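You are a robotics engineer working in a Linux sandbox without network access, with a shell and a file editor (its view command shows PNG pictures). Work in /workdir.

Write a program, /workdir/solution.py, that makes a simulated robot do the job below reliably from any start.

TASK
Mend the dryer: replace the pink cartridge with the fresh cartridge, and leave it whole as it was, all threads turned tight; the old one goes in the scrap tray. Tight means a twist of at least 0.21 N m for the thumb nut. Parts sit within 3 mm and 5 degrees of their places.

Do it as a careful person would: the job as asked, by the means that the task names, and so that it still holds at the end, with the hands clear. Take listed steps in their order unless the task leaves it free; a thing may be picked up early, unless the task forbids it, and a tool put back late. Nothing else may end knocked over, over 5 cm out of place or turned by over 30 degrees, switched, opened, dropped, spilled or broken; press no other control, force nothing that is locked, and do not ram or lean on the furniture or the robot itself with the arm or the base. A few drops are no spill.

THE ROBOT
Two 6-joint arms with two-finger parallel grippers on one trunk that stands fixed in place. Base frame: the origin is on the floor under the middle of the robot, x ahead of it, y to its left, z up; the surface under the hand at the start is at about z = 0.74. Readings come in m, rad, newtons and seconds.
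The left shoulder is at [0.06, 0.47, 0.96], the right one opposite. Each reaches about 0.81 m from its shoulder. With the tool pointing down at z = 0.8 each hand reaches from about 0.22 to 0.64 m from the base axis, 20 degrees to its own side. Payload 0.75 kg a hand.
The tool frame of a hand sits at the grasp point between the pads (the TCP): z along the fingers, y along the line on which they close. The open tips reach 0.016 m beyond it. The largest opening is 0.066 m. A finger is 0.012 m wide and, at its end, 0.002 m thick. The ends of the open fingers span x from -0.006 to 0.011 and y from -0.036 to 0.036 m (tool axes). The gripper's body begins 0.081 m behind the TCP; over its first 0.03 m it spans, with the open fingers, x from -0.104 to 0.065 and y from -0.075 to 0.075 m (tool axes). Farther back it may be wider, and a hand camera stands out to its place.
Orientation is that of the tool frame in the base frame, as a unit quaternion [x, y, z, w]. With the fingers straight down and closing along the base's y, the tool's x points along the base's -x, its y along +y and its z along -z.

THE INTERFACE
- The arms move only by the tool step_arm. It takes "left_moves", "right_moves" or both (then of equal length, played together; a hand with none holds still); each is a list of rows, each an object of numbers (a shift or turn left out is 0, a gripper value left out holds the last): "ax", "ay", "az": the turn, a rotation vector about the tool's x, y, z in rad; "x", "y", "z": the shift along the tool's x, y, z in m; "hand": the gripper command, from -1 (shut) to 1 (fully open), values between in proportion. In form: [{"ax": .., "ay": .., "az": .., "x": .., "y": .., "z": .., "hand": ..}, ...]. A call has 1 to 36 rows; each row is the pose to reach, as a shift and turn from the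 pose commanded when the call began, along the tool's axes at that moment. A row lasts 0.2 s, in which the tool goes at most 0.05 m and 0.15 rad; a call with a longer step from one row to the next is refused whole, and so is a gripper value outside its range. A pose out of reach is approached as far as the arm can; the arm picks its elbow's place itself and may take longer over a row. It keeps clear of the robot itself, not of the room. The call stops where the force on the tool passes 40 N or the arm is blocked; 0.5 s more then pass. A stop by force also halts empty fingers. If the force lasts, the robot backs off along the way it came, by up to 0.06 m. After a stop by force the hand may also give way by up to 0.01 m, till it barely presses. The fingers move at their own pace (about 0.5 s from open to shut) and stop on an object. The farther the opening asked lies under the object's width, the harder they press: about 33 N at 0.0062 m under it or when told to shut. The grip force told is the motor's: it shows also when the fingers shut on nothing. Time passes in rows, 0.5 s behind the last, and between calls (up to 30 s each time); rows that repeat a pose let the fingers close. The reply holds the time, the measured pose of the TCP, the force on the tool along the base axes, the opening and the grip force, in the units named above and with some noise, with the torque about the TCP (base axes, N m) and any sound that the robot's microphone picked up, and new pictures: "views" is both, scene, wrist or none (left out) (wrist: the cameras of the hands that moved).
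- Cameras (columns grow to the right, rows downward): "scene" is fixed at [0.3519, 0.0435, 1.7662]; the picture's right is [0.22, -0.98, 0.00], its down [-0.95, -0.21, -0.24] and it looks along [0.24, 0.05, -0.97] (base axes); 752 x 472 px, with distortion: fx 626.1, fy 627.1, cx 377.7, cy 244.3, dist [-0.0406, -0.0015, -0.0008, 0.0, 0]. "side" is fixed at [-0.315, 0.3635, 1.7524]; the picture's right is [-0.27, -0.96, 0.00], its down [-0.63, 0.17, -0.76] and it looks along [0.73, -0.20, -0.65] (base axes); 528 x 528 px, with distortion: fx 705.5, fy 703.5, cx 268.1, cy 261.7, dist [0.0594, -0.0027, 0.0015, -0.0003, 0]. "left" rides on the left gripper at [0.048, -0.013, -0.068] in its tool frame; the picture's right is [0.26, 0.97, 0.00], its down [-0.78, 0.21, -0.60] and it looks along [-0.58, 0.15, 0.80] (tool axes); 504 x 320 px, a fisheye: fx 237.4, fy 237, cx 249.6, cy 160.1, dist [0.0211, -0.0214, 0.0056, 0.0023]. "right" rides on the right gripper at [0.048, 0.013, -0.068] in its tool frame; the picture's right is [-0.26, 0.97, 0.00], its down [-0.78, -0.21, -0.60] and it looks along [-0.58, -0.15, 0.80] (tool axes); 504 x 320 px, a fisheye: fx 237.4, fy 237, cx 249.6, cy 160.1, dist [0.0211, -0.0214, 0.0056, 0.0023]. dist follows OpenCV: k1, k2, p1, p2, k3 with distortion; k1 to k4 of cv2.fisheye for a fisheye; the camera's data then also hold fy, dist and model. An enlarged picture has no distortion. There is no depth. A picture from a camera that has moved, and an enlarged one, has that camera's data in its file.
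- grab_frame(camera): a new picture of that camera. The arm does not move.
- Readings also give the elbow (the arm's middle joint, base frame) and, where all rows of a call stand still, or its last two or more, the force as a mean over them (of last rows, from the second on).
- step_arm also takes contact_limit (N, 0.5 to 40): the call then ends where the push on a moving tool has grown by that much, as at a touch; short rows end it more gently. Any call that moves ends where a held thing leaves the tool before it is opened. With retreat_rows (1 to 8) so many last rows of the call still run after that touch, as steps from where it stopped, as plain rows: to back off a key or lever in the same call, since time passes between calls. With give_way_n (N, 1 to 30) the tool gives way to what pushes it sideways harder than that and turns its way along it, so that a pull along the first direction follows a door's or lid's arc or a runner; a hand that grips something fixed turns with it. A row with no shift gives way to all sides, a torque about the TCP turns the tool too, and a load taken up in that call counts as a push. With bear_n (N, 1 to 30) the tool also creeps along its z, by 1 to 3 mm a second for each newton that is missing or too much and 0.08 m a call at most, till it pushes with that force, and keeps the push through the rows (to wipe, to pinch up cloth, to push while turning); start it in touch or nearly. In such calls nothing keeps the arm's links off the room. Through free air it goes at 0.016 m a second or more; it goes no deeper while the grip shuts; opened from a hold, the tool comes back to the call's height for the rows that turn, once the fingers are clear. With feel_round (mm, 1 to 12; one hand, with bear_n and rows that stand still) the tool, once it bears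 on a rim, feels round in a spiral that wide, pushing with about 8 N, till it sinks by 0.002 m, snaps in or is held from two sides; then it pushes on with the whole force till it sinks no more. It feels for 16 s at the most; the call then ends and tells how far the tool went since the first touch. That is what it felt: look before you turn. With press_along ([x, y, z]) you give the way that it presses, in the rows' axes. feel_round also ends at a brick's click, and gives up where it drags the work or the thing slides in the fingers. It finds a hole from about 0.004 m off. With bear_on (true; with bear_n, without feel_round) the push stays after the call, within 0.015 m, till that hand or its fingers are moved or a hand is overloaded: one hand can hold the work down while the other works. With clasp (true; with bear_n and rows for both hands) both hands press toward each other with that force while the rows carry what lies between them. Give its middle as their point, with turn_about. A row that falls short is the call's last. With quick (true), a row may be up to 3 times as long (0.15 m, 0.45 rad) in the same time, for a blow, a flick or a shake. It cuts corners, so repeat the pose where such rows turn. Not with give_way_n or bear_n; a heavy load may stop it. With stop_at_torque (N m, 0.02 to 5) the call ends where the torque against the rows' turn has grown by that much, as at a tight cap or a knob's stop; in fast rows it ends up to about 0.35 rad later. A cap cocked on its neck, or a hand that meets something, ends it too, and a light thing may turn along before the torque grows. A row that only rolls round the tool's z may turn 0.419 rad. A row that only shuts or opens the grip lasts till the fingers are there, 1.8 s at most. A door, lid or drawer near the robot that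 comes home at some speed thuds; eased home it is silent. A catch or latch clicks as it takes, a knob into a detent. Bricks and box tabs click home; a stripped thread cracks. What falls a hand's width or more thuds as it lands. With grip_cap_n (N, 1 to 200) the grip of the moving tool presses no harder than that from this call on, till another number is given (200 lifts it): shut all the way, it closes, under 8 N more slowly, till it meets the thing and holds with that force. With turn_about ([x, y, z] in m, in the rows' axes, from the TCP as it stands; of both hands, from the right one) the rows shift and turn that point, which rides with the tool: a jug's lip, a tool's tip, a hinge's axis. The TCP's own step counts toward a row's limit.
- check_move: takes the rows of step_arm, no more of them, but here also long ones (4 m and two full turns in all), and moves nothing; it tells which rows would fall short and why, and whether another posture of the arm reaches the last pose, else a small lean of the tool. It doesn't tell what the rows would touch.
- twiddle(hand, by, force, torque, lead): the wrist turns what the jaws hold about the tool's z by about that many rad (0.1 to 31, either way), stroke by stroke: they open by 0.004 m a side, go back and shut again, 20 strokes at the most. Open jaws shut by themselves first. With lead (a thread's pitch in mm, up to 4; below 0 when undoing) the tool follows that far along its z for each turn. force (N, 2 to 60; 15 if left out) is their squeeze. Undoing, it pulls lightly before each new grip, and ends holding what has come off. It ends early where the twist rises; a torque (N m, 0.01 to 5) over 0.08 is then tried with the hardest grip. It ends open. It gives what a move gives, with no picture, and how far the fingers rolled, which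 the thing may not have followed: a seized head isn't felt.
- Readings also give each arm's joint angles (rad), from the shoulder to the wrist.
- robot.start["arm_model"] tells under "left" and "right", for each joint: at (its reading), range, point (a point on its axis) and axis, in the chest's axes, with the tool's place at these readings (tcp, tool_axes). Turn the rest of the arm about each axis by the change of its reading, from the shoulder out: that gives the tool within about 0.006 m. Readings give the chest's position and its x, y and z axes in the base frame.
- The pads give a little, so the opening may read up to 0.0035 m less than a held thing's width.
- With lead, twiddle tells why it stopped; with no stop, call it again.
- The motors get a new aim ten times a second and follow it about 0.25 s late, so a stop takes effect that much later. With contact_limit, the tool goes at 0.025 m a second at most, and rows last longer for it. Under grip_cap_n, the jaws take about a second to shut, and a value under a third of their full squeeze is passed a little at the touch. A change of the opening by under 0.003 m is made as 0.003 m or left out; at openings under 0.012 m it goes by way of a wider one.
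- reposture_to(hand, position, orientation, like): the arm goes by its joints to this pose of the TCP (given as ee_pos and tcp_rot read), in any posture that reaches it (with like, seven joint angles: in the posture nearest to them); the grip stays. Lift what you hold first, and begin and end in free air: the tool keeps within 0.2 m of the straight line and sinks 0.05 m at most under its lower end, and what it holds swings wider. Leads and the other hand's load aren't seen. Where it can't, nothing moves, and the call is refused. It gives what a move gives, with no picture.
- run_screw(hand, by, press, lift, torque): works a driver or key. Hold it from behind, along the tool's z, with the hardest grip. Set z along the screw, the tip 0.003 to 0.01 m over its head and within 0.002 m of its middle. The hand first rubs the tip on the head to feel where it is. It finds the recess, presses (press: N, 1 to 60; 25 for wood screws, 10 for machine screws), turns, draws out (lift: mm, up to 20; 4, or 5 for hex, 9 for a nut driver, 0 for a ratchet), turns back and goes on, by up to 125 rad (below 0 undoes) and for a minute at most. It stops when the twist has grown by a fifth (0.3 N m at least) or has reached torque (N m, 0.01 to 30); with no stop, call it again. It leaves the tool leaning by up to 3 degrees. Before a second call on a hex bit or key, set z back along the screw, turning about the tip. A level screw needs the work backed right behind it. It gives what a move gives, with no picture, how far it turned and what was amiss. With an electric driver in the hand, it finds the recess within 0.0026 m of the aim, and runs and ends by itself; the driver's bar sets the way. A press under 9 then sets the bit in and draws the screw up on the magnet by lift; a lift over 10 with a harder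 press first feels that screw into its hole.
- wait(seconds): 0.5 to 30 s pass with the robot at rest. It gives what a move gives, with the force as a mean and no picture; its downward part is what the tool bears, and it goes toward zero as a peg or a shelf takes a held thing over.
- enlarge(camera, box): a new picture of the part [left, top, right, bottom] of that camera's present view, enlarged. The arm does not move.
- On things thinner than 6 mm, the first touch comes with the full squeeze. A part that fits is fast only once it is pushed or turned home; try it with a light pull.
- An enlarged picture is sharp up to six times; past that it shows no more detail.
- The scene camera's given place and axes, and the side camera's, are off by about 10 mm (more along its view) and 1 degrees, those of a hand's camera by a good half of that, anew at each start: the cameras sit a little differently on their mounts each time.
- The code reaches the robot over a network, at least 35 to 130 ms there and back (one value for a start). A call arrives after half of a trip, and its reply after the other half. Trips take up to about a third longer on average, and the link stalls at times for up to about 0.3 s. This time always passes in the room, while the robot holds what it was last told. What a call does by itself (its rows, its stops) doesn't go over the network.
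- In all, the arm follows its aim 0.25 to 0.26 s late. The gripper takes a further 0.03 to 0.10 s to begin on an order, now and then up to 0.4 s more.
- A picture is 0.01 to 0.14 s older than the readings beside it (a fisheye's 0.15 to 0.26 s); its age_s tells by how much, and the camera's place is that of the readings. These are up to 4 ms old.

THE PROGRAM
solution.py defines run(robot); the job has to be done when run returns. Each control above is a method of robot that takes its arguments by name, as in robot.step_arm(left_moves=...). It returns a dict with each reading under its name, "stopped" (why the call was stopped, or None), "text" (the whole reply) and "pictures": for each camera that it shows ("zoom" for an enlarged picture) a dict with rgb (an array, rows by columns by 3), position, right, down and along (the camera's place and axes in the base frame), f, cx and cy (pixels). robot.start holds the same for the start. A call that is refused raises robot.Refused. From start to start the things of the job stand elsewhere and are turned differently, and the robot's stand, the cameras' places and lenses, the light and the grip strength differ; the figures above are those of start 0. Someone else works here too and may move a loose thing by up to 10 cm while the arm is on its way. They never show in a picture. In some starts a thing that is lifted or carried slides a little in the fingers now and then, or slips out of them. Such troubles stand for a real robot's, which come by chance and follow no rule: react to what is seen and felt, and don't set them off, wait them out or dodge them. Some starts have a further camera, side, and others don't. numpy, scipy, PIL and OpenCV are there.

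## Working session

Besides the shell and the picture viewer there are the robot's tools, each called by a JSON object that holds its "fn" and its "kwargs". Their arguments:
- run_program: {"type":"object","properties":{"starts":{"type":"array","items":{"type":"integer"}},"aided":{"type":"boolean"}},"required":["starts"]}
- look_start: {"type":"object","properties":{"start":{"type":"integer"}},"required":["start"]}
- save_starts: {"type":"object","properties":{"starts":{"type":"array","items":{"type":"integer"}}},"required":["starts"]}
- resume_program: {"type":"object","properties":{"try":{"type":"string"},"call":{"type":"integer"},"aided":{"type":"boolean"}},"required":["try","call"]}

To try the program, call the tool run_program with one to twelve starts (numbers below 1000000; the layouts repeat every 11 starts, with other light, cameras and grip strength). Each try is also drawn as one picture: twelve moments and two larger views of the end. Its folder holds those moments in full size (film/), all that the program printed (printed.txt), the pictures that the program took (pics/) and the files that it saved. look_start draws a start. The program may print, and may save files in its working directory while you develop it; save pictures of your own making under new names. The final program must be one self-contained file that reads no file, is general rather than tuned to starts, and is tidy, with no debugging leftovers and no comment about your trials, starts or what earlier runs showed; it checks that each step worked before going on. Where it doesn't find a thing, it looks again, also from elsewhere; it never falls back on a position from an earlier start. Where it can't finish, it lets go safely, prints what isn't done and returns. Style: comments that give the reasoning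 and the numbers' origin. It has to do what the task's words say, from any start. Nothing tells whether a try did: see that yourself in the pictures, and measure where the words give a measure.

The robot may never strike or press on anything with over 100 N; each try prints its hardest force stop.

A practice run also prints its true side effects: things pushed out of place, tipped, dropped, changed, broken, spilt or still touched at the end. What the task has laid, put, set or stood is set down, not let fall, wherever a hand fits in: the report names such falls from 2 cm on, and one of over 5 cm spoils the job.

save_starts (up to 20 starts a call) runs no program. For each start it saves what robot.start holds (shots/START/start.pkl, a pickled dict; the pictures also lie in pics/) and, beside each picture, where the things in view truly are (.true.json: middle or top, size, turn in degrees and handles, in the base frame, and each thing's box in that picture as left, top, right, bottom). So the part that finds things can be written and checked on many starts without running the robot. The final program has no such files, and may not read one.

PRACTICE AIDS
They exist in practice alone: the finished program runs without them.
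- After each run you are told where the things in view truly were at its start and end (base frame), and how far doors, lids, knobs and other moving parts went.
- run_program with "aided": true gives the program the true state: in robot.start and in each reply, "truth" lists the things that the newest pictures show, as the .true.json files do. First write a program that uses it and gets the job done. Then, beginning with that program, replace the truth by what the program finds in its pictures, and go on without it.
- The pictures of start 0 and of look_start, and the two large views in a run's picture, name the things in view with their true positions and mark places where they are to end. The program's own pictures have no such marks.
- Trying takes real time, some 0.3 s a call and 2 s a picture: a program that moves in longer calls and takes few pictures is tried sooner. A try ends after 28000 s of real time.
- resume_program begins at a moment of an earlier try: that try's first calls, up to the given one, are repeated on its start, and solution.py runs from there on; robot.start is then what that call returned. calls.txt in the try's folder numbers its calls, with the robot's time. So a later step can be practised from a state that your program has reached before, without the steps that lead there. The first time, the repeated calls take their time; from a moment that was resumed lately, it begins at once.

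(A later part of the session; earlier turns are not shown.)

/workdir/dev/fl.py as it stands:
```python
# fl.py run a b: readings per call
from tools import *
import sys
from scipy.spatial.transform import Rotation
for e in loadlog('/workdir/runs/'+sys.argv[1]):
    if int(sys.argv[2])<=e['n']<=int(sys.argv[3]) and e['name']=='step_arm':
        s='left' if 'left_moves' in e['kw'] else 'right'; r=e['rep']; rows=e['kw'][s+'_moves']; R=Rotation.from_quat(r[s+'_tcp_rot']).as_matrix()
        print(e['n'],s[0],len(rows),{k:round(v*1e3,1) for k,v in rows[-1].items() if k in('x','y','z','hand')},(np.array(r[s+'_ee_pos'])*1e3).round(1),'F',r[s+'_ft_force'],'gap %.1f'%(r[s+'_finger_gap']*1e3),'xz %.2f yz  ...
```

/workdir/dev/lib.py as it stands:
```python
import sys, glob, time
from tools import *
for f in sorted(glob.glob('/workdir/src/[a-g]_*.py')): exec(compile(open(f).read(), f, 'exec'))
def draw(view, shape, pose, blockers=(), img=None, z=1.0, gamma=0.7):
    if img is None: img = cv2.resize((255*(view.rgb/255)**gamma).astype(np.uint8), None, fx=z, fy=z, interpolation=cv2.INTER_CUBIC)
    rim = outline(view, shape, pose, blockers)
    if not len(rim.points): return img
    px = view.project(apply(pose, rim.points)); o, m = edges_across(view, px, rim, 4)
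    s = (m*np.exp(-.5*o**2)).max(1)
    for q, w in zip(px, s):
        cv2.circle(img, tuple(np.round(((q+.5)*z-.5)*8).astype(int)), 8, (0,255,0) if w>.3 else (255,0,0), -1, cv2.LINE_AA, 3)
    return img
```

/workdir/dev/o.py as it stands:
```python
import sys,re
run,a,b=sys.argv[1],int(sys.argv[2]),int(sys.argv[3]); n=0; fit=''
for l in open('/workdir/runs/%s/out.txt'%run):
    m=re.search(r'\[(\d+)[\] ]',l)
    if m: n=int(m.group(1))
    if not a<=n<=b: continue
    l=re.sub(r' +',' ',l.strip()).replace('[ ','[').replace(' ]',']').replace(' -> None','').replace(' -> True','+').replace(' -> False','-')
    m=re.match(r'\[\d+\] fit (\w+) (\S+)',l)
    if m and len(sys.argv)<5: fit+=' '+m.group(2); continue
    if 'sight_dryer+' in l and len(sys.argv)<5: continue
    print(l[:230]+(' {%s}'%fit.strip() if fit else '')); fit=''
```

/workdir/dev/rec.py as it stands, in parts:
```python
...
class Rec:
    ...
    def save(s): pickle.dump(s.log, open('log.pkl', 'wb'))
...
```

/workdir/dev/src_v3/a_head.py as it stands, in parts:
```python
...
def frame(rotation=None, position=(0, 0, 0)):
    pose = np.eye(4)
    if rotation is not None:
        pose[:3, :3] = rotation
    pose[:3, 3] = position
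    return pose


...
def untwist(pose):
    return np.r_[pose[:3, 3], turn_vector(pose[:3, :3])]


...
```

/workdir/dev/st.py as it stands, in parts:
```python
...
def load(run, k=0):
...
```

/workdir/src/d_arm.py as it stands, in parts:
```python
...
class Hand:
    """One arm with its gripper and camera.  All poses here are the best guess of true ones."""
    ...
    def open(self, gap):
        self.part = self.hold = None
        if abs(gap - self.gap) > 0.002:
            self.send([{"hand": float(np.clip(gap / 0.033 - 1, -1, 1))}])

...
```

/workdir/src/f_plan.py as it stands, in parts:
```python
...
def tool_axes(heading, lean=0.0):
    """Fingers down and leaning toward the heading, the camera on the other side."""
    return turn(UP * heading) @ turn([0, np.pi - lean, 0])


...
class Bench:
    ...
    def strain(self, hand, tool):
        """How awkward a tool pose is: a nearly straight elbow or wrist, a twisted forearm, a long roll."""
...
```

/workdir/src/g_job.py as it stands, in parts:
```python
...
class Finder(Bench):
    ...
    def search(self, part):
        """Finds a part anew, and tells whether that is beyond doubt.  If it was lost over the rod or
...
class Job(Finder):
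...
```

```bash
cd /workdir; cat src/c_vision.py; cat dev/drop.py; ls runs | tail -8; ls runs/030_start3 | head
```

```text
# ---------------------------------------------------------------- laying a shape over a picture

Outline = namedtuple("Outline", "points normals inks")
Fit = namedtuple("Fit", "pose spread score")  # pose: of the shape in the camera's frame
# Scores: a bare table gets 0.1, a shiny or clear part in poor light 0.25, and most things 0.4 to 0.7.
SEEN, CLEAR, SURE = 0.2, 0.3, 0.4


class View:
    """An enlarged picture, which is free of distortion."""

    def __init__(self, picture, pose=None):
        self.rgb = picture["rgb"].astype(np.float32)
        self.size = np.array(self.rgb.shape[1::-1])
        self.f, self.centre = picture["f"], np.array([picture["cx"], picture["cy"]])
        axes = np.column_stack([picture["right"], picture["down"], picture["along"]])
        self.pose = frame(Rotation.from_matrix(axes).as_matrix(), picture["position"]) if pose is None else pose
        # Divided by the brightness around it, an edge counts the same in light and shade;
        # the 30 grey levels keep the grain of black areas from counting as edges.
        light = cv2.GaussianBlur(self.rgb.mean(2), (0, 0), 25)[..., None] + 30
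        self.sharp = cv2.GaussianBlur(self.rgb, (0, 0), 0.8) / light
        self.soft = cv2.GaussianBlur(self.sharp, (0, 0), 2.0)

    def project(self, points):
        return self.f * points[..., :2] / points[..., 2:] + self.centre

    def blueness(self, points):
        """Blue over red at points of the camera's frame; 5 grey levels steady it in the dark."""
        red, _, blue = sample(self.rgb, self.project(points[None]))[0].T
        return (blue + 5) / (red + 5)

    def ray(self, pixels):
        flat = (np.asarray(pixels, float) - self.centre) / self.f
        return np.concatenate([flat, np.ones_like(flat[..., :1])], -1)


def sample(image, pixels):
    pixels = pixels.astype(np.float32)
    return cv2.remap(image, pixels[..., 0], pixels[..., 1], cv2.INTER_LINEAR, borderMode=cv2.BORDER_REPLICATE)


def outline(view, shape, pose, blockers, spacing=5.0):
    """Points along the visible rims of a shape, with the outward direction in the picture.
    Blockers are (pose, shape) pairs, in the camera's frame too, that may stand in front."""
    found = [np.zeros((0, 8))]
    for piece in shape:
        corners = apply(pose, piece.points)
        if piece.ink is None or corners[:, 2].min() < 0.01:
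            continue
        if piece.faces is None and abs(corners[0] @ pose[:3, 2]) < 0.2 * norm(corners[0]):
            continue  # seen edge on, a face only repeats the solid's outline
        pixels = view.project(corners)
        first = cv2.convexHull(pixels.astype(np.float32), returnPoints=False)[:, 0]
        second = np.roll(first, -1)
        sides = pixels[second] - pixels[first]
        ends = np.r_[0, np.cumsum(norm(sides, axis=1))]
        along = np.arange(spacing / 2, ends[-1], spacing)
        side = np.searchsorted(ends, along) - 1
        a, b, length = first[side], second[side], np.diff(ends)[side]
        share = (along - ends[side]) / length
        share = share * corners[a, 2] / (share * corners[a, 2] + (1 - share) * corners[b, 2])
        points = piece.points[a] + share[:, None] * (piece.points[b] - piece.points[a])
        at = view.project(apply(pose, points))
        seen = ((at > 3) & (at < view.size - 4)).all(1) & ~(piece.cut[a] & piece.cut[b])
        normals = np.c_[sides[side, 1], -sides[side, 0]] / length[:, None]
        found.append(np.c_[points, normals, np.tile(piece.ink, (len(points), 1))][seen])
    found = np.vstack(found)
    # A shape's own pieces are shrunk so as not to hide their rims; others are grown for safety.
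    for where, pieces, slack in [(pose, shape, 0.0003)] + [(*blocker, -0.001) for blocker in blockers]:
        to_blocker = inv(where)
        for piece in pieces:
            if piece.opaque:
                found = found[~piece.hides(apply(to_blocker @ pose, found[:, :3]), to_blocker[:3, 3], slack)]
    return Outline(found[:, :3], found[:, 3:5], found[:, 5:])


def contrast(inside, outside, inks):
    step = inside - outside
    inked = np.einsum("ijk,ik->ij", step, inks).clip(0)
    return np.where(inks.any(1)[:, None], inked, np.sqrt(np.einsum("ijk,ijk->ij", step, step)) / 1.5)


def edges_across(view, pixels, rim, reach):
    """For each point of a rim, the four best edges within reach px: offset and merit (0 to 1)."""
    offsets = np.arange(-reach - 1, reach + 1.01, 0.5)
    across = pixels[:, None] + rim.normals[:, None] * offsets[:, None]
    tangent = (rim.normals[:, ::-1] * (-1, 1))[:, None]
    colours = sum(sample(view.sharp, across + tangent * k) for k in (-1.5, 0, 1.5)) / 3
    strength = contrast(colours[:, :-2], colours[:, 2:], rim.inks)
    before, here, after = strength[:, :-2], strength[:, 1:-1], strength[:, 2:]
    # A step of 5 % counts half: that is about twice the grain.
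    merit = ((here >= after) & (here > before)) * here**2 / (here**2 + 0.05**2) * (1 + np.tanh(here / 0.3)) / 2
    peak = offsets[2:-2] + 0.25 * ((before - after) / np.minimum(before - 2 * here + after, -1e-6)).clip(-1, 1)
    best = np.argsort(-merit, axis=1)[:, :4]
    return np.take_along_axis(peak, best, 1), np.take_along_axis(merit, best, 1)


def slide(view, shape, pose, blockers, reach):
    """Slides the outline over the picture by up to reach px: the best (merit, pose)."""
    rim = outline(view, shape, pose, blockers, 7.0)
    if len(rim.points) < 12:
        return 0.0, pose
    rim = Outline(*(values[::len(values) // 120 + 1] for values in rim))
    pixels = view.project(apply(pose, rim.points))
    shifts = np.array(list(itertools.product(np.arange(-reach, reach + 1, 3.0), repeat=2)))
    at, out = pixels[:, None] + shifts, rim.normals[:, None] * 2.5
    merit = np.tanh(contrast(sample(view.soft, at - out), sample(view.soft, at + out), rim.inks) / 0.15).mean(0)
    middle = pixels.mean(0)
    return merit.max(), frame(swing(view.ray(middle), view.ray(middle + shifts[merit.argmax()]))) @ pose


def snap(view, shape, pose, blockers, expected, doubt):
    """Draws the outline onto the picture's edges, from 8 px off down to less than one.
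    The expected pose and its covariance settle whatever the edges leave open."""
    stiffness = inv(doubt)
    for width in (8, 4, 2, 1, 0.7):
        rim = outline(view, shape, pose, blockers)
        if len(rim.points) < 15:
            return Fit(pose, doubt, 0.0)
        points = apply(pose, rim.points)
        offsets, merit = edges_across(view, view.project(points), rim, 3 * width + 2)
        pull = np.c_[rim.normals, -(rim.normals * points[:, :2]).sum(1) / points[:, 2]] * view.f / points[:, 2:]
        pull = pull @ pose[:3, :3]
        slope = np.c_[pull, np.cross(rim.points, pull)]
        astray, step = untwist(inv(expected) @ pose), np.zeros(6)
        for narrowing in np.linspace(1.3, 0.8, 6):
            like = merit * np.exp(-0.5 * ((offsets - (slope @ step)[:, None]) / (width * narrowing))**2)
            weight = like / (like.sum(1, keepdims=True) + 0.1) / (1 + width**2 / 2)
            firmness = slope.T @ (slope * weight.sum(1)[:, None]) + stiffness
            step = np.linalg.solve(firmness, slope.T @ (weight * offsets).sum(1) - stiffness @ astray)
        pose = pose @ twist(step)
    support = (merit * np.exp(-0.5 * (offsets - (slope @ step)[:, None])**2)).max(1)
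    astray += step
    # The score is the share of the outline that lies on edges, less a little for straying
    # and a lot for straying by more than four deviations.
    strayed = astray @ stiffness @ astray
    return Fit(pose, inv(firmness), support.sum() / (len(support) + 5) - 0.004 * strayed - 0.015 * max(0, strayed - 16))


def collar_agrees(view, pose):
    """Whether the nut's brass collar shows at its foot and not at its top, as far as those are in sight.
    Brass has under a fifth as much blue as red; the black knob has half, even in warm light."""
    rings = lathe([(6.7, 1), (6.7, 18)]).points
    rings = rings[~NUT[1].hides(rings, inv(pose)[:3, 3], 0)]
    return np.mean((view.blueness(apply(pose, rings)) < 0.35) == (rings[:, 2] < 0.01)) > 0.65


def match(view, shape, expected, doubt, blockers=(), tries=8, reach=30):
    """The best fit from the expected pose and from poses scattered around it."""
    scatter = np.random.default_rng(0).normal(size=(tries, 6)) @ np.linalg.cholesky(doubt).T
    starts = [expected] + [expected @ twist(step) for step in scatter]
    slid = sorted((slide(view, shape, start, blockers, reach) for start in starts), key=lambda s: -s[0])
    starts = [expected] + [pose for _, pose in slid[:5]]
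    return max((snap(view, shape, start, blockers, expected, doubt) for start in starts), key=lambda f: f.score)




# ---- deliberate drops, to practise the recovery
import random
def main(robot):
    rng = random.Random(int(robot.start['left_ee_pos'][0] * 1e5) + SEED)
    todo = {k: rng.uniform(0.03, 0.4 if k[1] == 'rod' else 0.33) for k in rng.sample(LEGS, COUNT)}; print('[0] drops', todo)
    cur = {}; bring = Job.bring; send = Hand.send; truth = {}
    def b(self, part, goal):
        cur['key'] = (part.name.split()[0], goal); cur['n'] = 0; bring(self, part, goal)
    Job.bring = b
    def s(self, rows, **o):
        key = cur.get('key')
        if self.part and key in todo and 'x' in rows[0]:
            p = np.array([[0, 0, 0]] + [[r['x'], r['y'], r['z']] for r in rows]); d = np.cumsum(norm(np.diff(p, axis=0), axis=1))
            if d[-1] > 0.02 and d[-1] > todo[key]:
                k = int(np.searchsorted(d, todo.pop(key))); rows = [dict(r) for r in rows[:k + 1]]; rows[-1]['hand'] = min(1.0, (self.gap + 0.02) / 0.033 - 1)
                send(self, rows); P = self.pose @ self.hold
                print('[%d] DROP' % REC.n, key, 'foot', ((P[:3, 3] - (0, 0, TABLE_Z)) * 1e3).round(0), 'off rod %.0f' % (JOB.on_dryer(P)[0] * 1e3)); send(self, [dict(x=0.)] * 4); send(self, [dict(hand=-1.)]); return 'the held thing left the tool'
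            if d[-1] > 0.02: todo[key] -= d[-1]
        return send(self, rows, **o)
    Hand.send = s
    search = Job.search
    def se(self, part):
        cur['n'] += 1
        if cur['n'] > 5: raise Trouble('harness: too many searches')
        try: return search(self, part)
        finally:
            t = robot.grab_frame(camera='scene').get('truth', [])
            for q in (t if isinstance(t, list) else t.get('things', [])):
                if part.name.split()[0] in q.get('name', ''): print('    [%d] TRUE' % REC.n, (np.array(q['centre']) * 1e3).round(0), 'tilt', q.get('tilt'))
    Job.search = se
    _run(robot)
LEGS = [('nut', 'table'), ('lid', 'table'), ('jacket', 'table'), ('pink', 'tray'), ('fresh', 'rod'), ('jacket', 'rod'), ('lid', 'rod'), ('nut', 'rod')]
SEED, COUNT = 2, 6
029_start10
029_start3
029_start7
029_start9
030_start3
030_start4
030_start6
030_start8
calls.txt
dbg
film
film.png
fits.pkl
log.pkl
out.txt
pics
printed.txt
solution.py
```

```bash
cd /workdir; python3 dev/o.py 030_start3 293 312 | cut -c1-200; python3 dev/fl.py 030_start3 296 305; ls runs/030_start3/film
```

```text
[293] spot fresh cartridge 0.62 [374. 285. 745.] tilt 90
[293] search+ fallen [369. 281. 760.] tilt 90 (3s)
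[294] TRUE [371. 282. 759.] tilt 90
[294] plan -> Leg(10.12 left lean 55 table[460. 180. 740.]) (11s)
[294 t580] pick fresh left lean 55
[299] sight_part fresh [-104.7 -78.4 20.3] tilt 89.8 err [-3.1 0.3 0.5 0.9 0.7 2.] {0.55}
[303] STOP stopped in row 3 (left hand): the arm was blocked (hand on something outside); the commanded pose is now the measured one
Trying again: the left arm was stopped: stopped in row 3 (left hand): the arm was blocked (hand on something outside); the commanded pose is now the measured one
[303 t614] get_clear L fresh
[304 t616] get_clear R fresh
[304 t616] search fresh
[307] spot fresh cartridge 0.52 [374. 285. 745.] tilt 90
[307] search+ fallen [368. 281. 760.] tilt 90 (8s)
[308] TRUE [371. 282. 759.] tilt 90
[308] plan -> Leg(10.17 left lean 55 table[460. 180. 740.]) (5s)
[308 t627] pick fresh left lean 55
[312] sight_part fresh [-104.8 -78.1 20.2] tilt 90.0 err [-2.9 -0. 2.4 1.4 0.4 1.8] {0.53}
296 l 21 {'x': 45.0, 'y': -290.5, 'z': 232.5} [420.3 327.7 851.5] F [0.7, -0.5, 2.5] gap 54.0 xz 0.58 yz -0.00 
297 l 2 {'x': -16.9, 'y': 0.2, 'z': 22.1} [420.1 326.2 824.7] F [0.2, -0.4, 2.4] gap 54.0 xz 0.58 yz -0.01 
300 l 4 {'x': -0.7, 'y': -4.1, 'z': 30.1} [423.  326.6 804.1] F [4.4, 1.4, 4.9] gap 54.0 xz 0.57 yz -0.03 
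301 l 3 {'x': 11.8, 'y': -3.0, 'z': 9.7} [422.6 327.  803.2] F [18.2, 9.8, 9.2] gap 54.0 xz 0.56 yz -0.03 
302 l 3 {'x': 12.4, 'y': -3.7, 'z': 8.7} [422.3 327.  803.3] F [21.2, 14.9, 6.9] gap 54.0 xz 0.56 yz -0.02 
303 l 3 {'x': 12.3, 'y': -4.2, 'z': 8.9} [422.6 327.9 803.3] F [0.3, 0.5, 0.3] gap 54.0 xz 0.56 yz -0.02 STOP
304 l 6 {'x': 23.5, 'y': -3.1, 'z': -38.3} [422.3 327.5 841.3] F [-0.8, -0.1, -4.8] gap 54.0 xz 0.57 yz -0.02 
305 l 21 {'x': 37.8, 'y': 274.9, 'z': -257.4} [ 322.4  610.5 1072.2] F [7.0, 2.9, 3.4] gap 54.0 xz -0.00 yz -0.04 
00_0s.png
01_40s.png
02_78s.png
03_113s.png
04_164s.png
05_236s.png
06_337s.png
07_473s.png
08_615s.png
09_668s.png
10_777s.png
11_853s.png
```

View /workdir/runs/030_start3/film/08_615s.png

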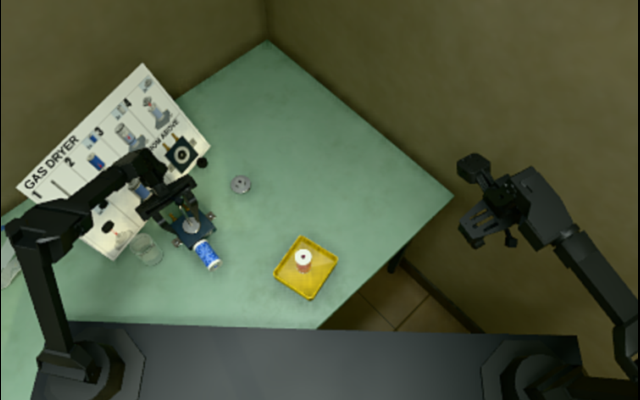

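```bash
cd /workdir; cat dev/st.py; cat runs/030_start3/out.txt | tail -30 | cut -c1-400
```

```text
from lib import *
def load(run, k=0):
    r='/workdir/runs/'+run; st=pickle.load(open(sorted(glob.glob(r+'/state_*.pkl'),key=lambda f:int(f.split('_')[-1][:-4]))[k],'rb'))
    class R: start=st['start']
    j=Job(R); j.survey=Survey(View(pickle.load(open(r+'/survey.pkl','rb')))); j.dryer,j.tray=st['dryer'],st['tray']
    s0=pickle.load(open(sorted(glob.glob(r+'/state_*.pkl'),key=lambda f:int(f.split('_')[-1][:-4]))[0],'rb'))
    for p,v in zip(j.parts,s0['parts']): p.pose,p.on_rod=v[:2]
    Z=[f for e,f in zooms(r) if e['kw']['camera']=='scene']
    j.overview=lambda: View(loadpic(Z[1]),j.survey.view.pose); j.map_room()
    for p,v in zip(j.parts,st['parts']): p.pose,p.on_rod=v[:2]
    for h,d in zip(j.hands,st['hands']): h.__dict__.update(d)
    return j
def go(j,part,goal):
    s=''; t=time.time()
    for k in range(6):
        if j.place_of(part).kind==goal: break
        try: leg=j.plan(part,goal)
        except Trouble as e: s+=' FAIL'; break
        part.pose=leg.place.pose; part.on_rod=leg.place.kind=='rod'; tilt=np.degrees(angle_between(part.pose[:3,2],UP))
        s+=' %s%.0f c%.1f %s%s;'%(leg.grip.hand.side[0],np.degrees(leg.grip.lean),leg.cost,leg.place.kind if leg.place.kind!='fallen' else '%.0fdeg'%tilt,'' if part.on_rod else str((part.pose[:2,3]*100).round().astype(int)))
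        if leg.place.kind=='fallen':
            rest=0 if tilt<80 else min(part.rests,key=lambda r:abs(r-np.radians(tilt))); part.pose=part.resting(np.r_[part.middle()[:2],TABLE_Z],rest,np.arctan2(part.pose[1,2],part.pose[0,2]))
    return s+' %.0fs'%(time.time()-t)
RUNS='021_start0 021_start1 021_start2 025_start3 021_start4 021_start5 021_start6 025_start7 025_start8 026_start9 025_start10'.split()
if __name__=='__main__':
  for i in map(int,sys.argv[1:]):
    j=load(RUNS[i]); print(i,*[part.name[:3]+go(j,part,goal) for part,goal in ((j.nut,'table'),(j.lid,'table'),(j.jacket,'table'),(j.pink,'tray'),(j.fresh,'rod'))],flush=True)
[340 t707] pick fresh left lean 55
      [344] fit cart 0.56 [-4.3  1.6  2.8  0.7]
    [344] sight_part -> None fresh [-104.7  -78.4   20.3] tilt 90.0 err [-3.   0.2  0.4  0.9  0.9  1.9] 
   [349] STOP stopped in row 3 (left hand): the force on the tool passed its limit at 40 N (the readings are from after the stop); the commanded pose is now the measured one
Trying again: the left arm was stopped: stopped in row 3 (left hand): the force on the tool passed its limit at 40 N (the readings are from after the stop); the commanded pose is now the measured one
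[349 t763] get_clear L fresh
[350 t765] get_clear R fresh
[350 t765] search fresh
      [354] spot fresh cartridge 0.31 [384. 294. 738.] tilt 67
      [355] spot fresh cartridge 0.00 [571. 361. 804.] tilt 2
      [356] spot fresh cartridge 0.00 [333.  70. 774.] tilt 2
      [357] spot fresh cartridge 0.00 [554. 215. 750.] tilt 1
      [358] spot fresh cartridge 0.00 [372.   9. 766.] tilt 3
      [359] spot fresh cartridge 0.00 [500. 840. 750.] tilt 4
    [359] search -> False fallen [372. 284. 773.] tilt 67 LEANING (29s)
    [360] TRUE [371. 282. 759.] tilt 90
    [360] plan -> Leg(7.70 left lean -42 table[460. 180. 740.])  (6s)
[360 t776] pick fresh left lean -42
      [365] fit cart 0.34 [ 1.2 -5.9 10.2 13.8]
    [365] sight_part -> None fresh [-105.2  -77.3   14.6] tilt 81.3 err [-1.8  0.4  3.9  1.2  0.6  1.9] 
    [365] plan -> Leg(7.52 left lean 42 table[460. 180. 740.])  (5s)
[365 t825] pick fresh left lean 42
      [370] fit cart 0.41 [-1.6  4.8 -2.2  0.8]
    [370] sight_part -> None fresh [-104.6  -76.8   14.6] tilt 81.4 err [-6.4 -2.3  3.5  1.7  0.1  2. ] 
   [374] STOP stopped in row 5 (left hand): the force on the tool passed its limit at 48 N (the readings are from after the stop); the commanded pose is now the measured one
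Trying again: the left arm was stopped: stopped in row 5 (left hand): the force on the tool passed its limit at 48 N (the readings are from after the stop); the commanded pose is now the measured one
[374 t851] get_clear L fresh
[375 t853] get_clear R fresh
Not done: harness: too many searches
cpu 370
```

```bash
cd /workdir; ls runs/030_start4/film runs/030_start6/film; python3 - <<'E'
from PIL import Image
import glob
a=Image.open('start0/pics/000_side.png'); b=Image.open(sorted(glob.glob('runs/030_start4/film/*'))[-1]); c=Image.open(sorted(glob.glob('runs/030_start6/film/*'))[-1])
im=Image.new('RGB',(528+640,800)); im.paste(a,(0,0)); im.paste(b,(528,0)); im.paste(c,(528,400)); im.save('pics/m.png')
E
```

```text
runs/030_start4/film:
00_0s.png
01_39s.png
02_74s.png
03_108s.png
04_151s.png
05_212s.png
06_263s.png
07_369s.png
08_518s.png
09_641s.png
10_689s.png
11_714s.png

runs/030_start6/film:
00_0s.png
01_54s.png
02_101s.png
03_150s.png
04_231s.png
05_378s.png
06_582s.png
07_732s.png
08_901s.png
09_993s.png
10_1164s.png
11_1247s.png
```

View /workdir/pics/m.png

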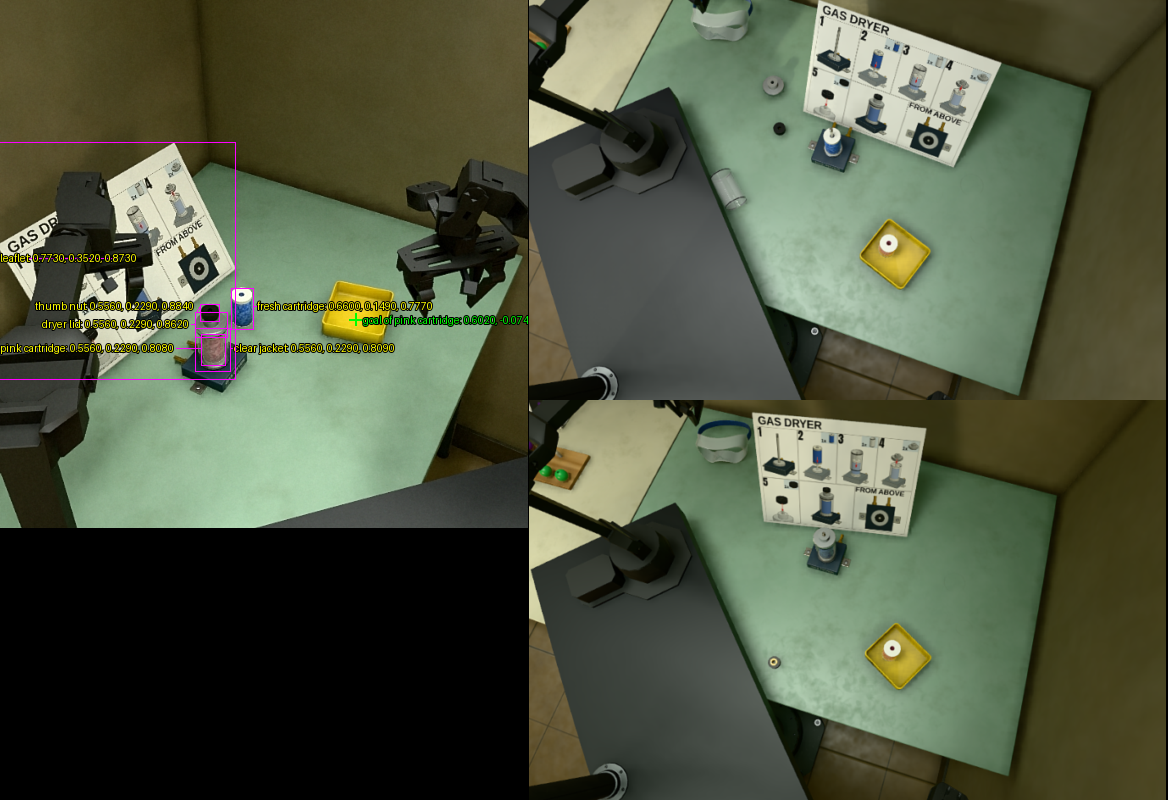

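```bash
cd /workdir; cat dev/mk.sh; cat dev/rec.py | head -120; cat > dev/e20.py <<'E'

def main(robot):
    job = Job(robot); hand = job.left
    for y in (0.47, 0.3, 0.1):
      for heading, lean in ((0, 0), (np.pi, 0), (0, -0.3), (0, -0.6), (np.pi, 0.3), (np.pi, 0.6), (-np.pi/2, 0), (-np.pi/2, 0.5)):
        out = []
        for x in (0.26, 0.23, 0.2, 0.17, 0.14):
            goal = frame(tool_axes(heading, lean), (x, y, 0.77))
            mid = frame(tool_axes(heading, lean), (0.36, y, 0.8))
            rows = [dict(zip(Hand.ROW, untwist(inv(hand.read) @ g).tolist())) for g in (mid, goal)]
            try: r = robot.check_move(left_moves=rows)['text']
            except robot.Refused as e: r = 'REFUSED ' + str(e)
            print(y, round(heading, 1), lean, x, 'strain %.1f' % job.strain(hand, goal), r[:330].replace('\n', ' '))
E
dev/mk.sh e20.py
```

```text
#!/bin/sh
# mk.sh [extra.py]: development build;  mk.sh final: the clean program
cd /workdir; if [ "$1" = final ]; then cat src/[a-z]_*.py > solution.py; else cat src/[a-z]_*.py dev/foot.py ${1:+dev/$1} > solution.py; fi; python3 -m py_compile solution.py
import pickle, sys, time
np.set_printoptions(precision=3, suppress=True, linewidth=170)
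class Rec:
    def __init__(s, robot):
        s.r = robot; s.start = robot.start; s.Refused = robot.Refused; s.n = 0; s.log = []; s.tag = ''
        s._add('start', {}, robot.start)
    def _add(s, name, kw, rep):
        d = {k: v for k, v in rep.items() if k != 'pictures'}
        d['pictures'] = {c: {k: v for k, v in p.items() if k != 'rgb'} for c, p in rep.get('pictures', {}).items()}
        s.log.append(dict(n=s.n, name=name, kw=kw, rep=d, tag=s.tag))
    def save(s): pickle.dump(s.log, open('log.pkl', 'wb'))
    def __getattr__(s, name):
        f = getattr(s.r, name)
        def g(**kw):
            s.n += 1; rep = f(**kw); s._add(name, kw, rep); return rep
        return g
def tool_rot(yaw, lean=0.0): return turn([0,0,yaw]) @ turn([0,np.pi-lean,0])
def run(robot):
    robot = Rec(robot); sys.stdout = open('out.txt', 'w')
    try: main(robot)
    finally: robot.save(); sys.stdout.flush()
```

{"fn": "run_program", "kwargs": {"starts": [0]}}

```text
start 0: the program ran to its end; ended at 17 s after 120 calls; force stops 0; side effects: none; picture: runs/031_start0/film.png
truly, at the start (base frame, m): fresh cartridge middle [0.66, 0.149, 0.777], turned 43.0 degrees; clear jacket middle [0.556, 0.229, 0.809], turned -45.0 degrees; dryer lid middle [0.556, 0.229, 0.862], turned -45.0 degrees; thumb nut middle [0.556, 0.229, 0.884], turned -45.0 degrees; pink cartridge middle [0.556, 0.229, 0.808], turned -45.0 degrees; gel tray top [0.602, -0.074, 0.744], turned -33.0 degrees; leaflet middle [0.773, 0.352, 0.873], turned -54.0 degrees; safety goggles middle [0.45, 0.731, 0.777], turned -30.0 degrees
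truly, at the end (base frame, m): fresh cartridge middle [0.66, 0.149, 0.777], turned 43.0 degrees; clear jacket middle [0.556, 0.229, 0.809], turned -45.0 degrees; dryer lid middle [0.556, 0.229, 0.862], turned -45.0 degrees; thumb nut middle [0.556, 0.229, 0.884], turned -45.0 degrees; pink cartridge middle [0.556, 0.229, 0.808], turned -45.0 degrees; gel tray top [0.602, -0.074, 0.744], turned -33.0 degrees; leaflet middle [0.773, 0.352, 0.873], turned -54.0 degrees; safety goggles middle [0.45, 0.731, 0.777], turned -30.0 degrees
0.1 -1.6 0 0.2 strain 0.1 left hand would fall short: row 2 (row 2: the arm would meet the robot's body; short by 0.032 m and 0.0 rad; no clear posture reaches the last pose from here)
0.1 -1.6 0 0.17 strain 0.0 left hand would fall short: row 2 (row 2: the arm would meet the robot's body; short by 0.063 m and 0.0 rad; no clear posture reaches the last pose from here)
0.1 -1.6 0 0.14 strain 0.0 left hand would fall short: row 2 (row 2: the arm would meet the robot's body; short by 0.093 m and 0.0 rad; no clear posture reaches the last pose from here)
0.1 -1.6 0.5 0.26 strain 1.1 every row is in reach
0.1 -1.6 0.5 0.23 strain 1.2 left hand would fall short: row 2 (row 2: the arm would meet the robot's body; short by 0.017 m and 0.0 rad; no clear posture reaches the last pose from here; it does with the tool turned by [0.0, 0.227, -0.122] rad about the base axes)
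0.1 -1.6 0.5 0.2 strain inf left hand would fall short: row 2 (row 2: the arm would meet the robot's body; short by 0.032 m and 0.0 rad; no clear posture reaches the last pose from here)
0.1 -1.6 0.5 0.17 strain inf left hand would fall short: row 2 (row 2: the arm would meet the robot's body; short by 0.064 m and 0.0 rad; no clear posture reaches the last pose from here)
0.1 -1.6 0.5 0.14 strain inf left hand would fall short: row 2 (row 2: the arm would meet the robot's body; short by 0.094 m and 0.0 rad; no clear posture reaches the last pose from here)
cpu 2
```

```bash
cd /workdir; python3 - <<'E'
import re
rows={}
for l in open('runs/031_start0/out.txt'):
    w=l.split()
    if len(w)<6: continue
    m=re.search(r'row 2: ([^;]*); short by ([\d.]+) m and ([\d.]+)',l)
    s='ok' if 'every row' in l else ('%s %s/%s'%('body' if 'body' in m.group(1) else m.group(1)[:12],m.group(2),m.group(3)) if m else 'r1')
    rows.setdefault(tuple(w[:3]),[]).append('%s[%s]'%(s,w[5]))
for k,v in rows.items(): print(*k,' | '.join(v))
E
grep -n "range" -A0 src/d_arm.py | head -3; python3 - <<'E'
import pickle,glob,numpy as np
L=pickle.load(open('/workdir/runs/031_start0/log.pkl','rb')); print(L[0]['rep']['arm_model']['left']['range'])
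E
```

```text
0.47 0 0 ok[0.4] | ok[0.6] | body 0.03/0.0[0.7] | body 0.059/0.0[inf] | body 0.09/0.0[inf]
0.47 3.1 0 r1[inf] | r1[inf] | r1[inf] | r1[inf] | r1[inf]
0.47 0 -0.3 ok[0.0] | ok[0.0] | ok[0.0] | body 0.031/0.0[0.0] | body 0.06/0.0[0.0]
0.47 0 -0.6 ok[0.0] | ok[0.0] | ok[0.0] | body 0.015/0.0[0.0] | body 0.049/0.0[0.0]
0.47 3.1 0.3 r1[inf] | r1[inf] | r1[inf] | r1[inf] | r1[inf]
0.47 3.1 0.6 r1[inf] | r1[inf] | r1[inf] | r1[inf] | r1[inf]
0.47 -1.6 0 ok[0.7] | body 0.011/0.0[0.8] | body 0.039/0.0[0.9] | body 0.072/0.0[inf] | body 0.101/0.0[inf]
0.47 -1.6 0.5 ok[0.6] | body 0.016/0.0[0.6] | body 0.042/0.0[inf] | body 0.073/0.0[inf] | body 0.104/0.0[inf]
0.3 0 0 ok[0.2] | ok[0.3] | ok[0.5] | body 0.031/0.0[0.6] | body 0.061/0.0[0.7]
0.3 3.1 0 ok[0.5] | ok[0.6] | ok[0.7] | body 0.03/0.0[0.7] | body 0.06/0.0[0.8]
0.3 0 -0.3 ok[0.1] | ok[0.1] | ok[0.1] | body 0.015/0.0[0.1] | body 0.047/0.0[0.2]
0.3 0 -0.6 ok[0.1] | ok[0.1] | ok[0.1] | body 0.015/0.0[0.1] | body 0.049/0.0[0.1]
0.3 3.1 0.3 ok[0.5] | ok[0.5] | ok[0.5] | body 0.013/0.0[0.5] | body 0.044/0.0[0.5]
0.3 3.1 0.6 r1[0.5] | r1[0.5] | r1[0.5] | r1[0.5] | r1[0.5]
0.3 -1.6 0 ok[0.2] | ok[0.3] | body 0.032/0.0[0.4] | body 0.063/0.0[0.5] | body 0.093/0.0[0.6]
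0.3 -1.6 0.5 ok[0.8] | body 0.017/0.0[0.9] | body 0.037/0.0[inf] | body 0.064/0.0[inf] | body 0.094/0.0[inf]
0.1 0 0 ok[0.2] | ok[0.2] | ok[0.2] | body 0.032/0.0[0.2] | body 0.061/0.0[0.2]
0.1 3.1 0 ok[0.3] | ok[0.3] | ok[0.3] | body 0.03/0.0[0.3] | body 0.059/0.0[0.3]
0.1 0 -0.3 ok[0.2] | ok[0.2] | ok[0.2] | body 0.015/0.0[0.2] | body 0.045/0.0[0.2]
0.1 0 -0.6 ok[0.2] | ok[0.2] | ok[0.2] | body 0.017/0.0[0.2] | body 0.05/0.0[0.2]
0.1 3.1 0.3 ok[0.4] | ok[0.4] | ok[0.4] | body 0.013/0.0[0.4] | body 0.044/0.0[0.4]
0.1 3.1 0.6 r1[0.5] | r1[0.5] | r1[0.5] | r1[0.5] | r1[0.5]
0.1 -1.6 0 ok[0.1] | ok[0.1] | body 0.032/0.0[0.1] | body 0.063/0.0[0.0] | body 0.093/0.0[0.0]
0.1 -1.6 0.5 ok[1.1] | body 0.017/0.0[1.2] | body 0.032/0.0[inf] | body 0.064/0.0[inf] | body 0.094/0.0[inf]
17:        self.low, self.high = np.transpose(model["range"])[:, self.used]
--
38:        for _ in range(25):
[[-3.05433, 3.05433], [-1.81514, 1.22173], [0.0, 0.0], [0.03491, 3.10669], [-3.05433, 3.05433], [-1.8326, 2.19911], [-3.05433, 3.05433]]
```

```bash
cd /workdir/dev; cat lib.py | head -40; cat > t53.py <<'E'
from lib import *
import json
from PIL import Image
for i in (0,4,6):
  for cam in ('scene','side'):
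    fs=glob.glob('/workdir/shots/%d/pics/*%s.png'%(i,cam))
    if not fs: continue
    f=fs[0]; c=json.load(open(f[:-4]+'.json')); im=np.array(Image.open(f).convert('RGB'))
    R=np.array([c['right'],c['down'],c['along']]); K=np.array([[c['f'],0,c['cx']],[0,c.get('fy',c['f']),c['cy']],[0,0,1]])
    for x,z,col in ((0.2,0.93,(255,0,0)),(0.16,0.93,(0,255,0)),(0.16,0.96,(0,200,255)),(0.13,0.93,(255,255,0))):
        P=np.array([(x,y,z) for y in np.arange(-0.5,0.6,0.03)])
        p=cv2.projectPoints((P-c['position'])@R.T,np.zeros(3),np.zeros(3),K,np.array(c['dist']))[0][:,0]
        for u,v in p:
            if 0<u<1000 and 0<v<1000: cv2.circle(im,(int(u),int(v)),1,col,-1)
    Image.fromarray(im).save('/tmp/tr_%d_%s.png'%(i,cam))
ims=[Image.open(f) for f in sorted(glob.glob('/tmp/tr_*'))][:4]
W=Image.new('RGB',(1500,1060))
for k,a in enumerate(ims): W.paste(a,((k%2)*752,(k//2)*530))
W.save('/workdir/pics/m.png')
E
python3 t53.py
```

```text
import sys, glob, time
from tools import *
for f in sorted(glob.glob('/workdir/src/[a-g]_*.py')): exec(compile(open(f).read(), f, 'exec'))
def draw(view, shape, pose, blockers=(), img=None, z=1.0, gamma=0.7):
    if img is None: img = cv2.resize((255*(view.rgb/255)**gamma).astype(np.uint8), None, fx=z, fy=z, interpolation=cv2.INTER_CUBIC)
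    rim = outline(view, shape, pose, blockers)
    if not len(rim.points): return img
    px = view.project(apply(pose, rim.points)); o, m = edges_across(view, px, rim, 4)
    s = (m*np.exp(-.5*o**2)).max(1)
    for q, w in zip(px, s):
        cv2.circle(img, tuple(np.round(((q+.5)*z-.5)*8).astype(int)), 8, (0,255,0) if w>.3 else (255,0,0), -1, cv2.LINE_AA, 3)
    return img
```

View /workdir/pics/m.png

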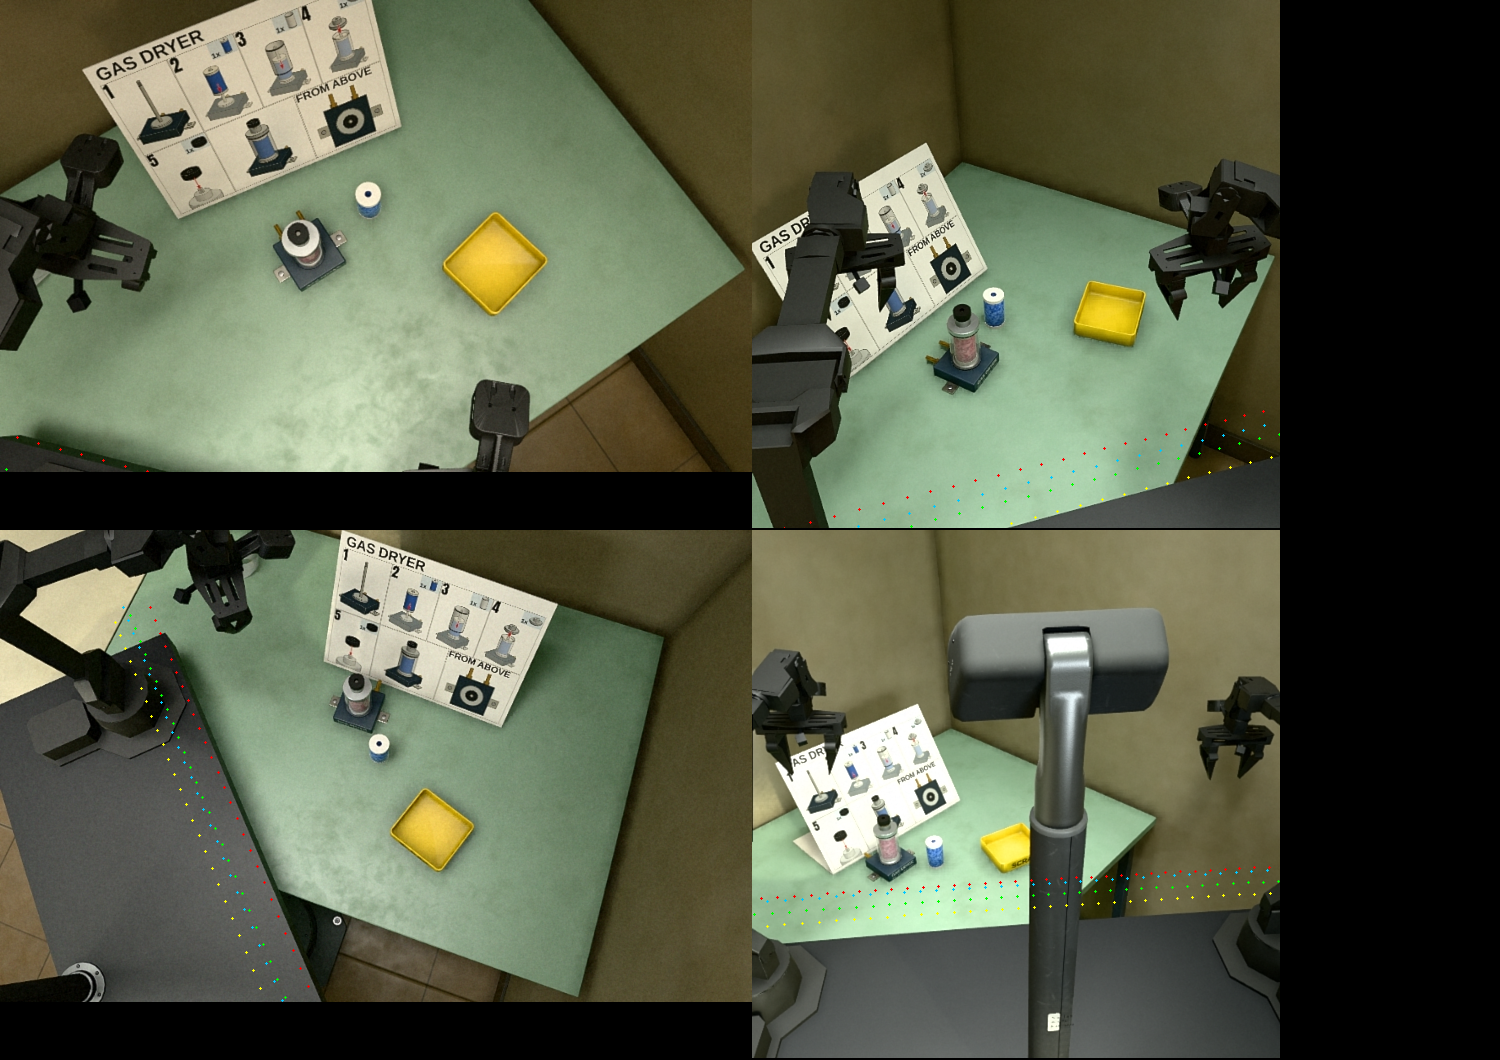

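```bash
cd /workdir/dev; cat ed.py; sed -i 's/((0.2,0.93,(255,0,0)),(0.16,0.93,(0,255,0)),(0.16,0.96,(0,200,255)),(0.13,0.93,(255,255,0)))/((0.18,0.82,(255,0,0)),(0.18,0.80,(0,255,0)),(0.18,0.76,(255,255,0)))/; s/for i in (0,4,6)/for i in (3,4,6)/' t53.py; rm /tmp/tr_*; python3 t53.py
```

```text
def sub(p,a,b):
    p='/workdir/src/'+p if '/' not in p else p
    s=open(p).read(); assert s.count(a)==1,(p,a,s.count(a)); open(p,'w').write(s.replace(a,b))
def between(p,a,b,new):
    """replace from the start of a up to (not including) b"""
    p='/workdir/src/'+p if '/' not in p else p
    s=open(p).read(); assert s.count(a)==1,(p,a,s.count(a)); i=s.index(a); j=s.index(b,i+1) if b else len(s); open(p,'w').write(s[:i]+new+s[j:])
```

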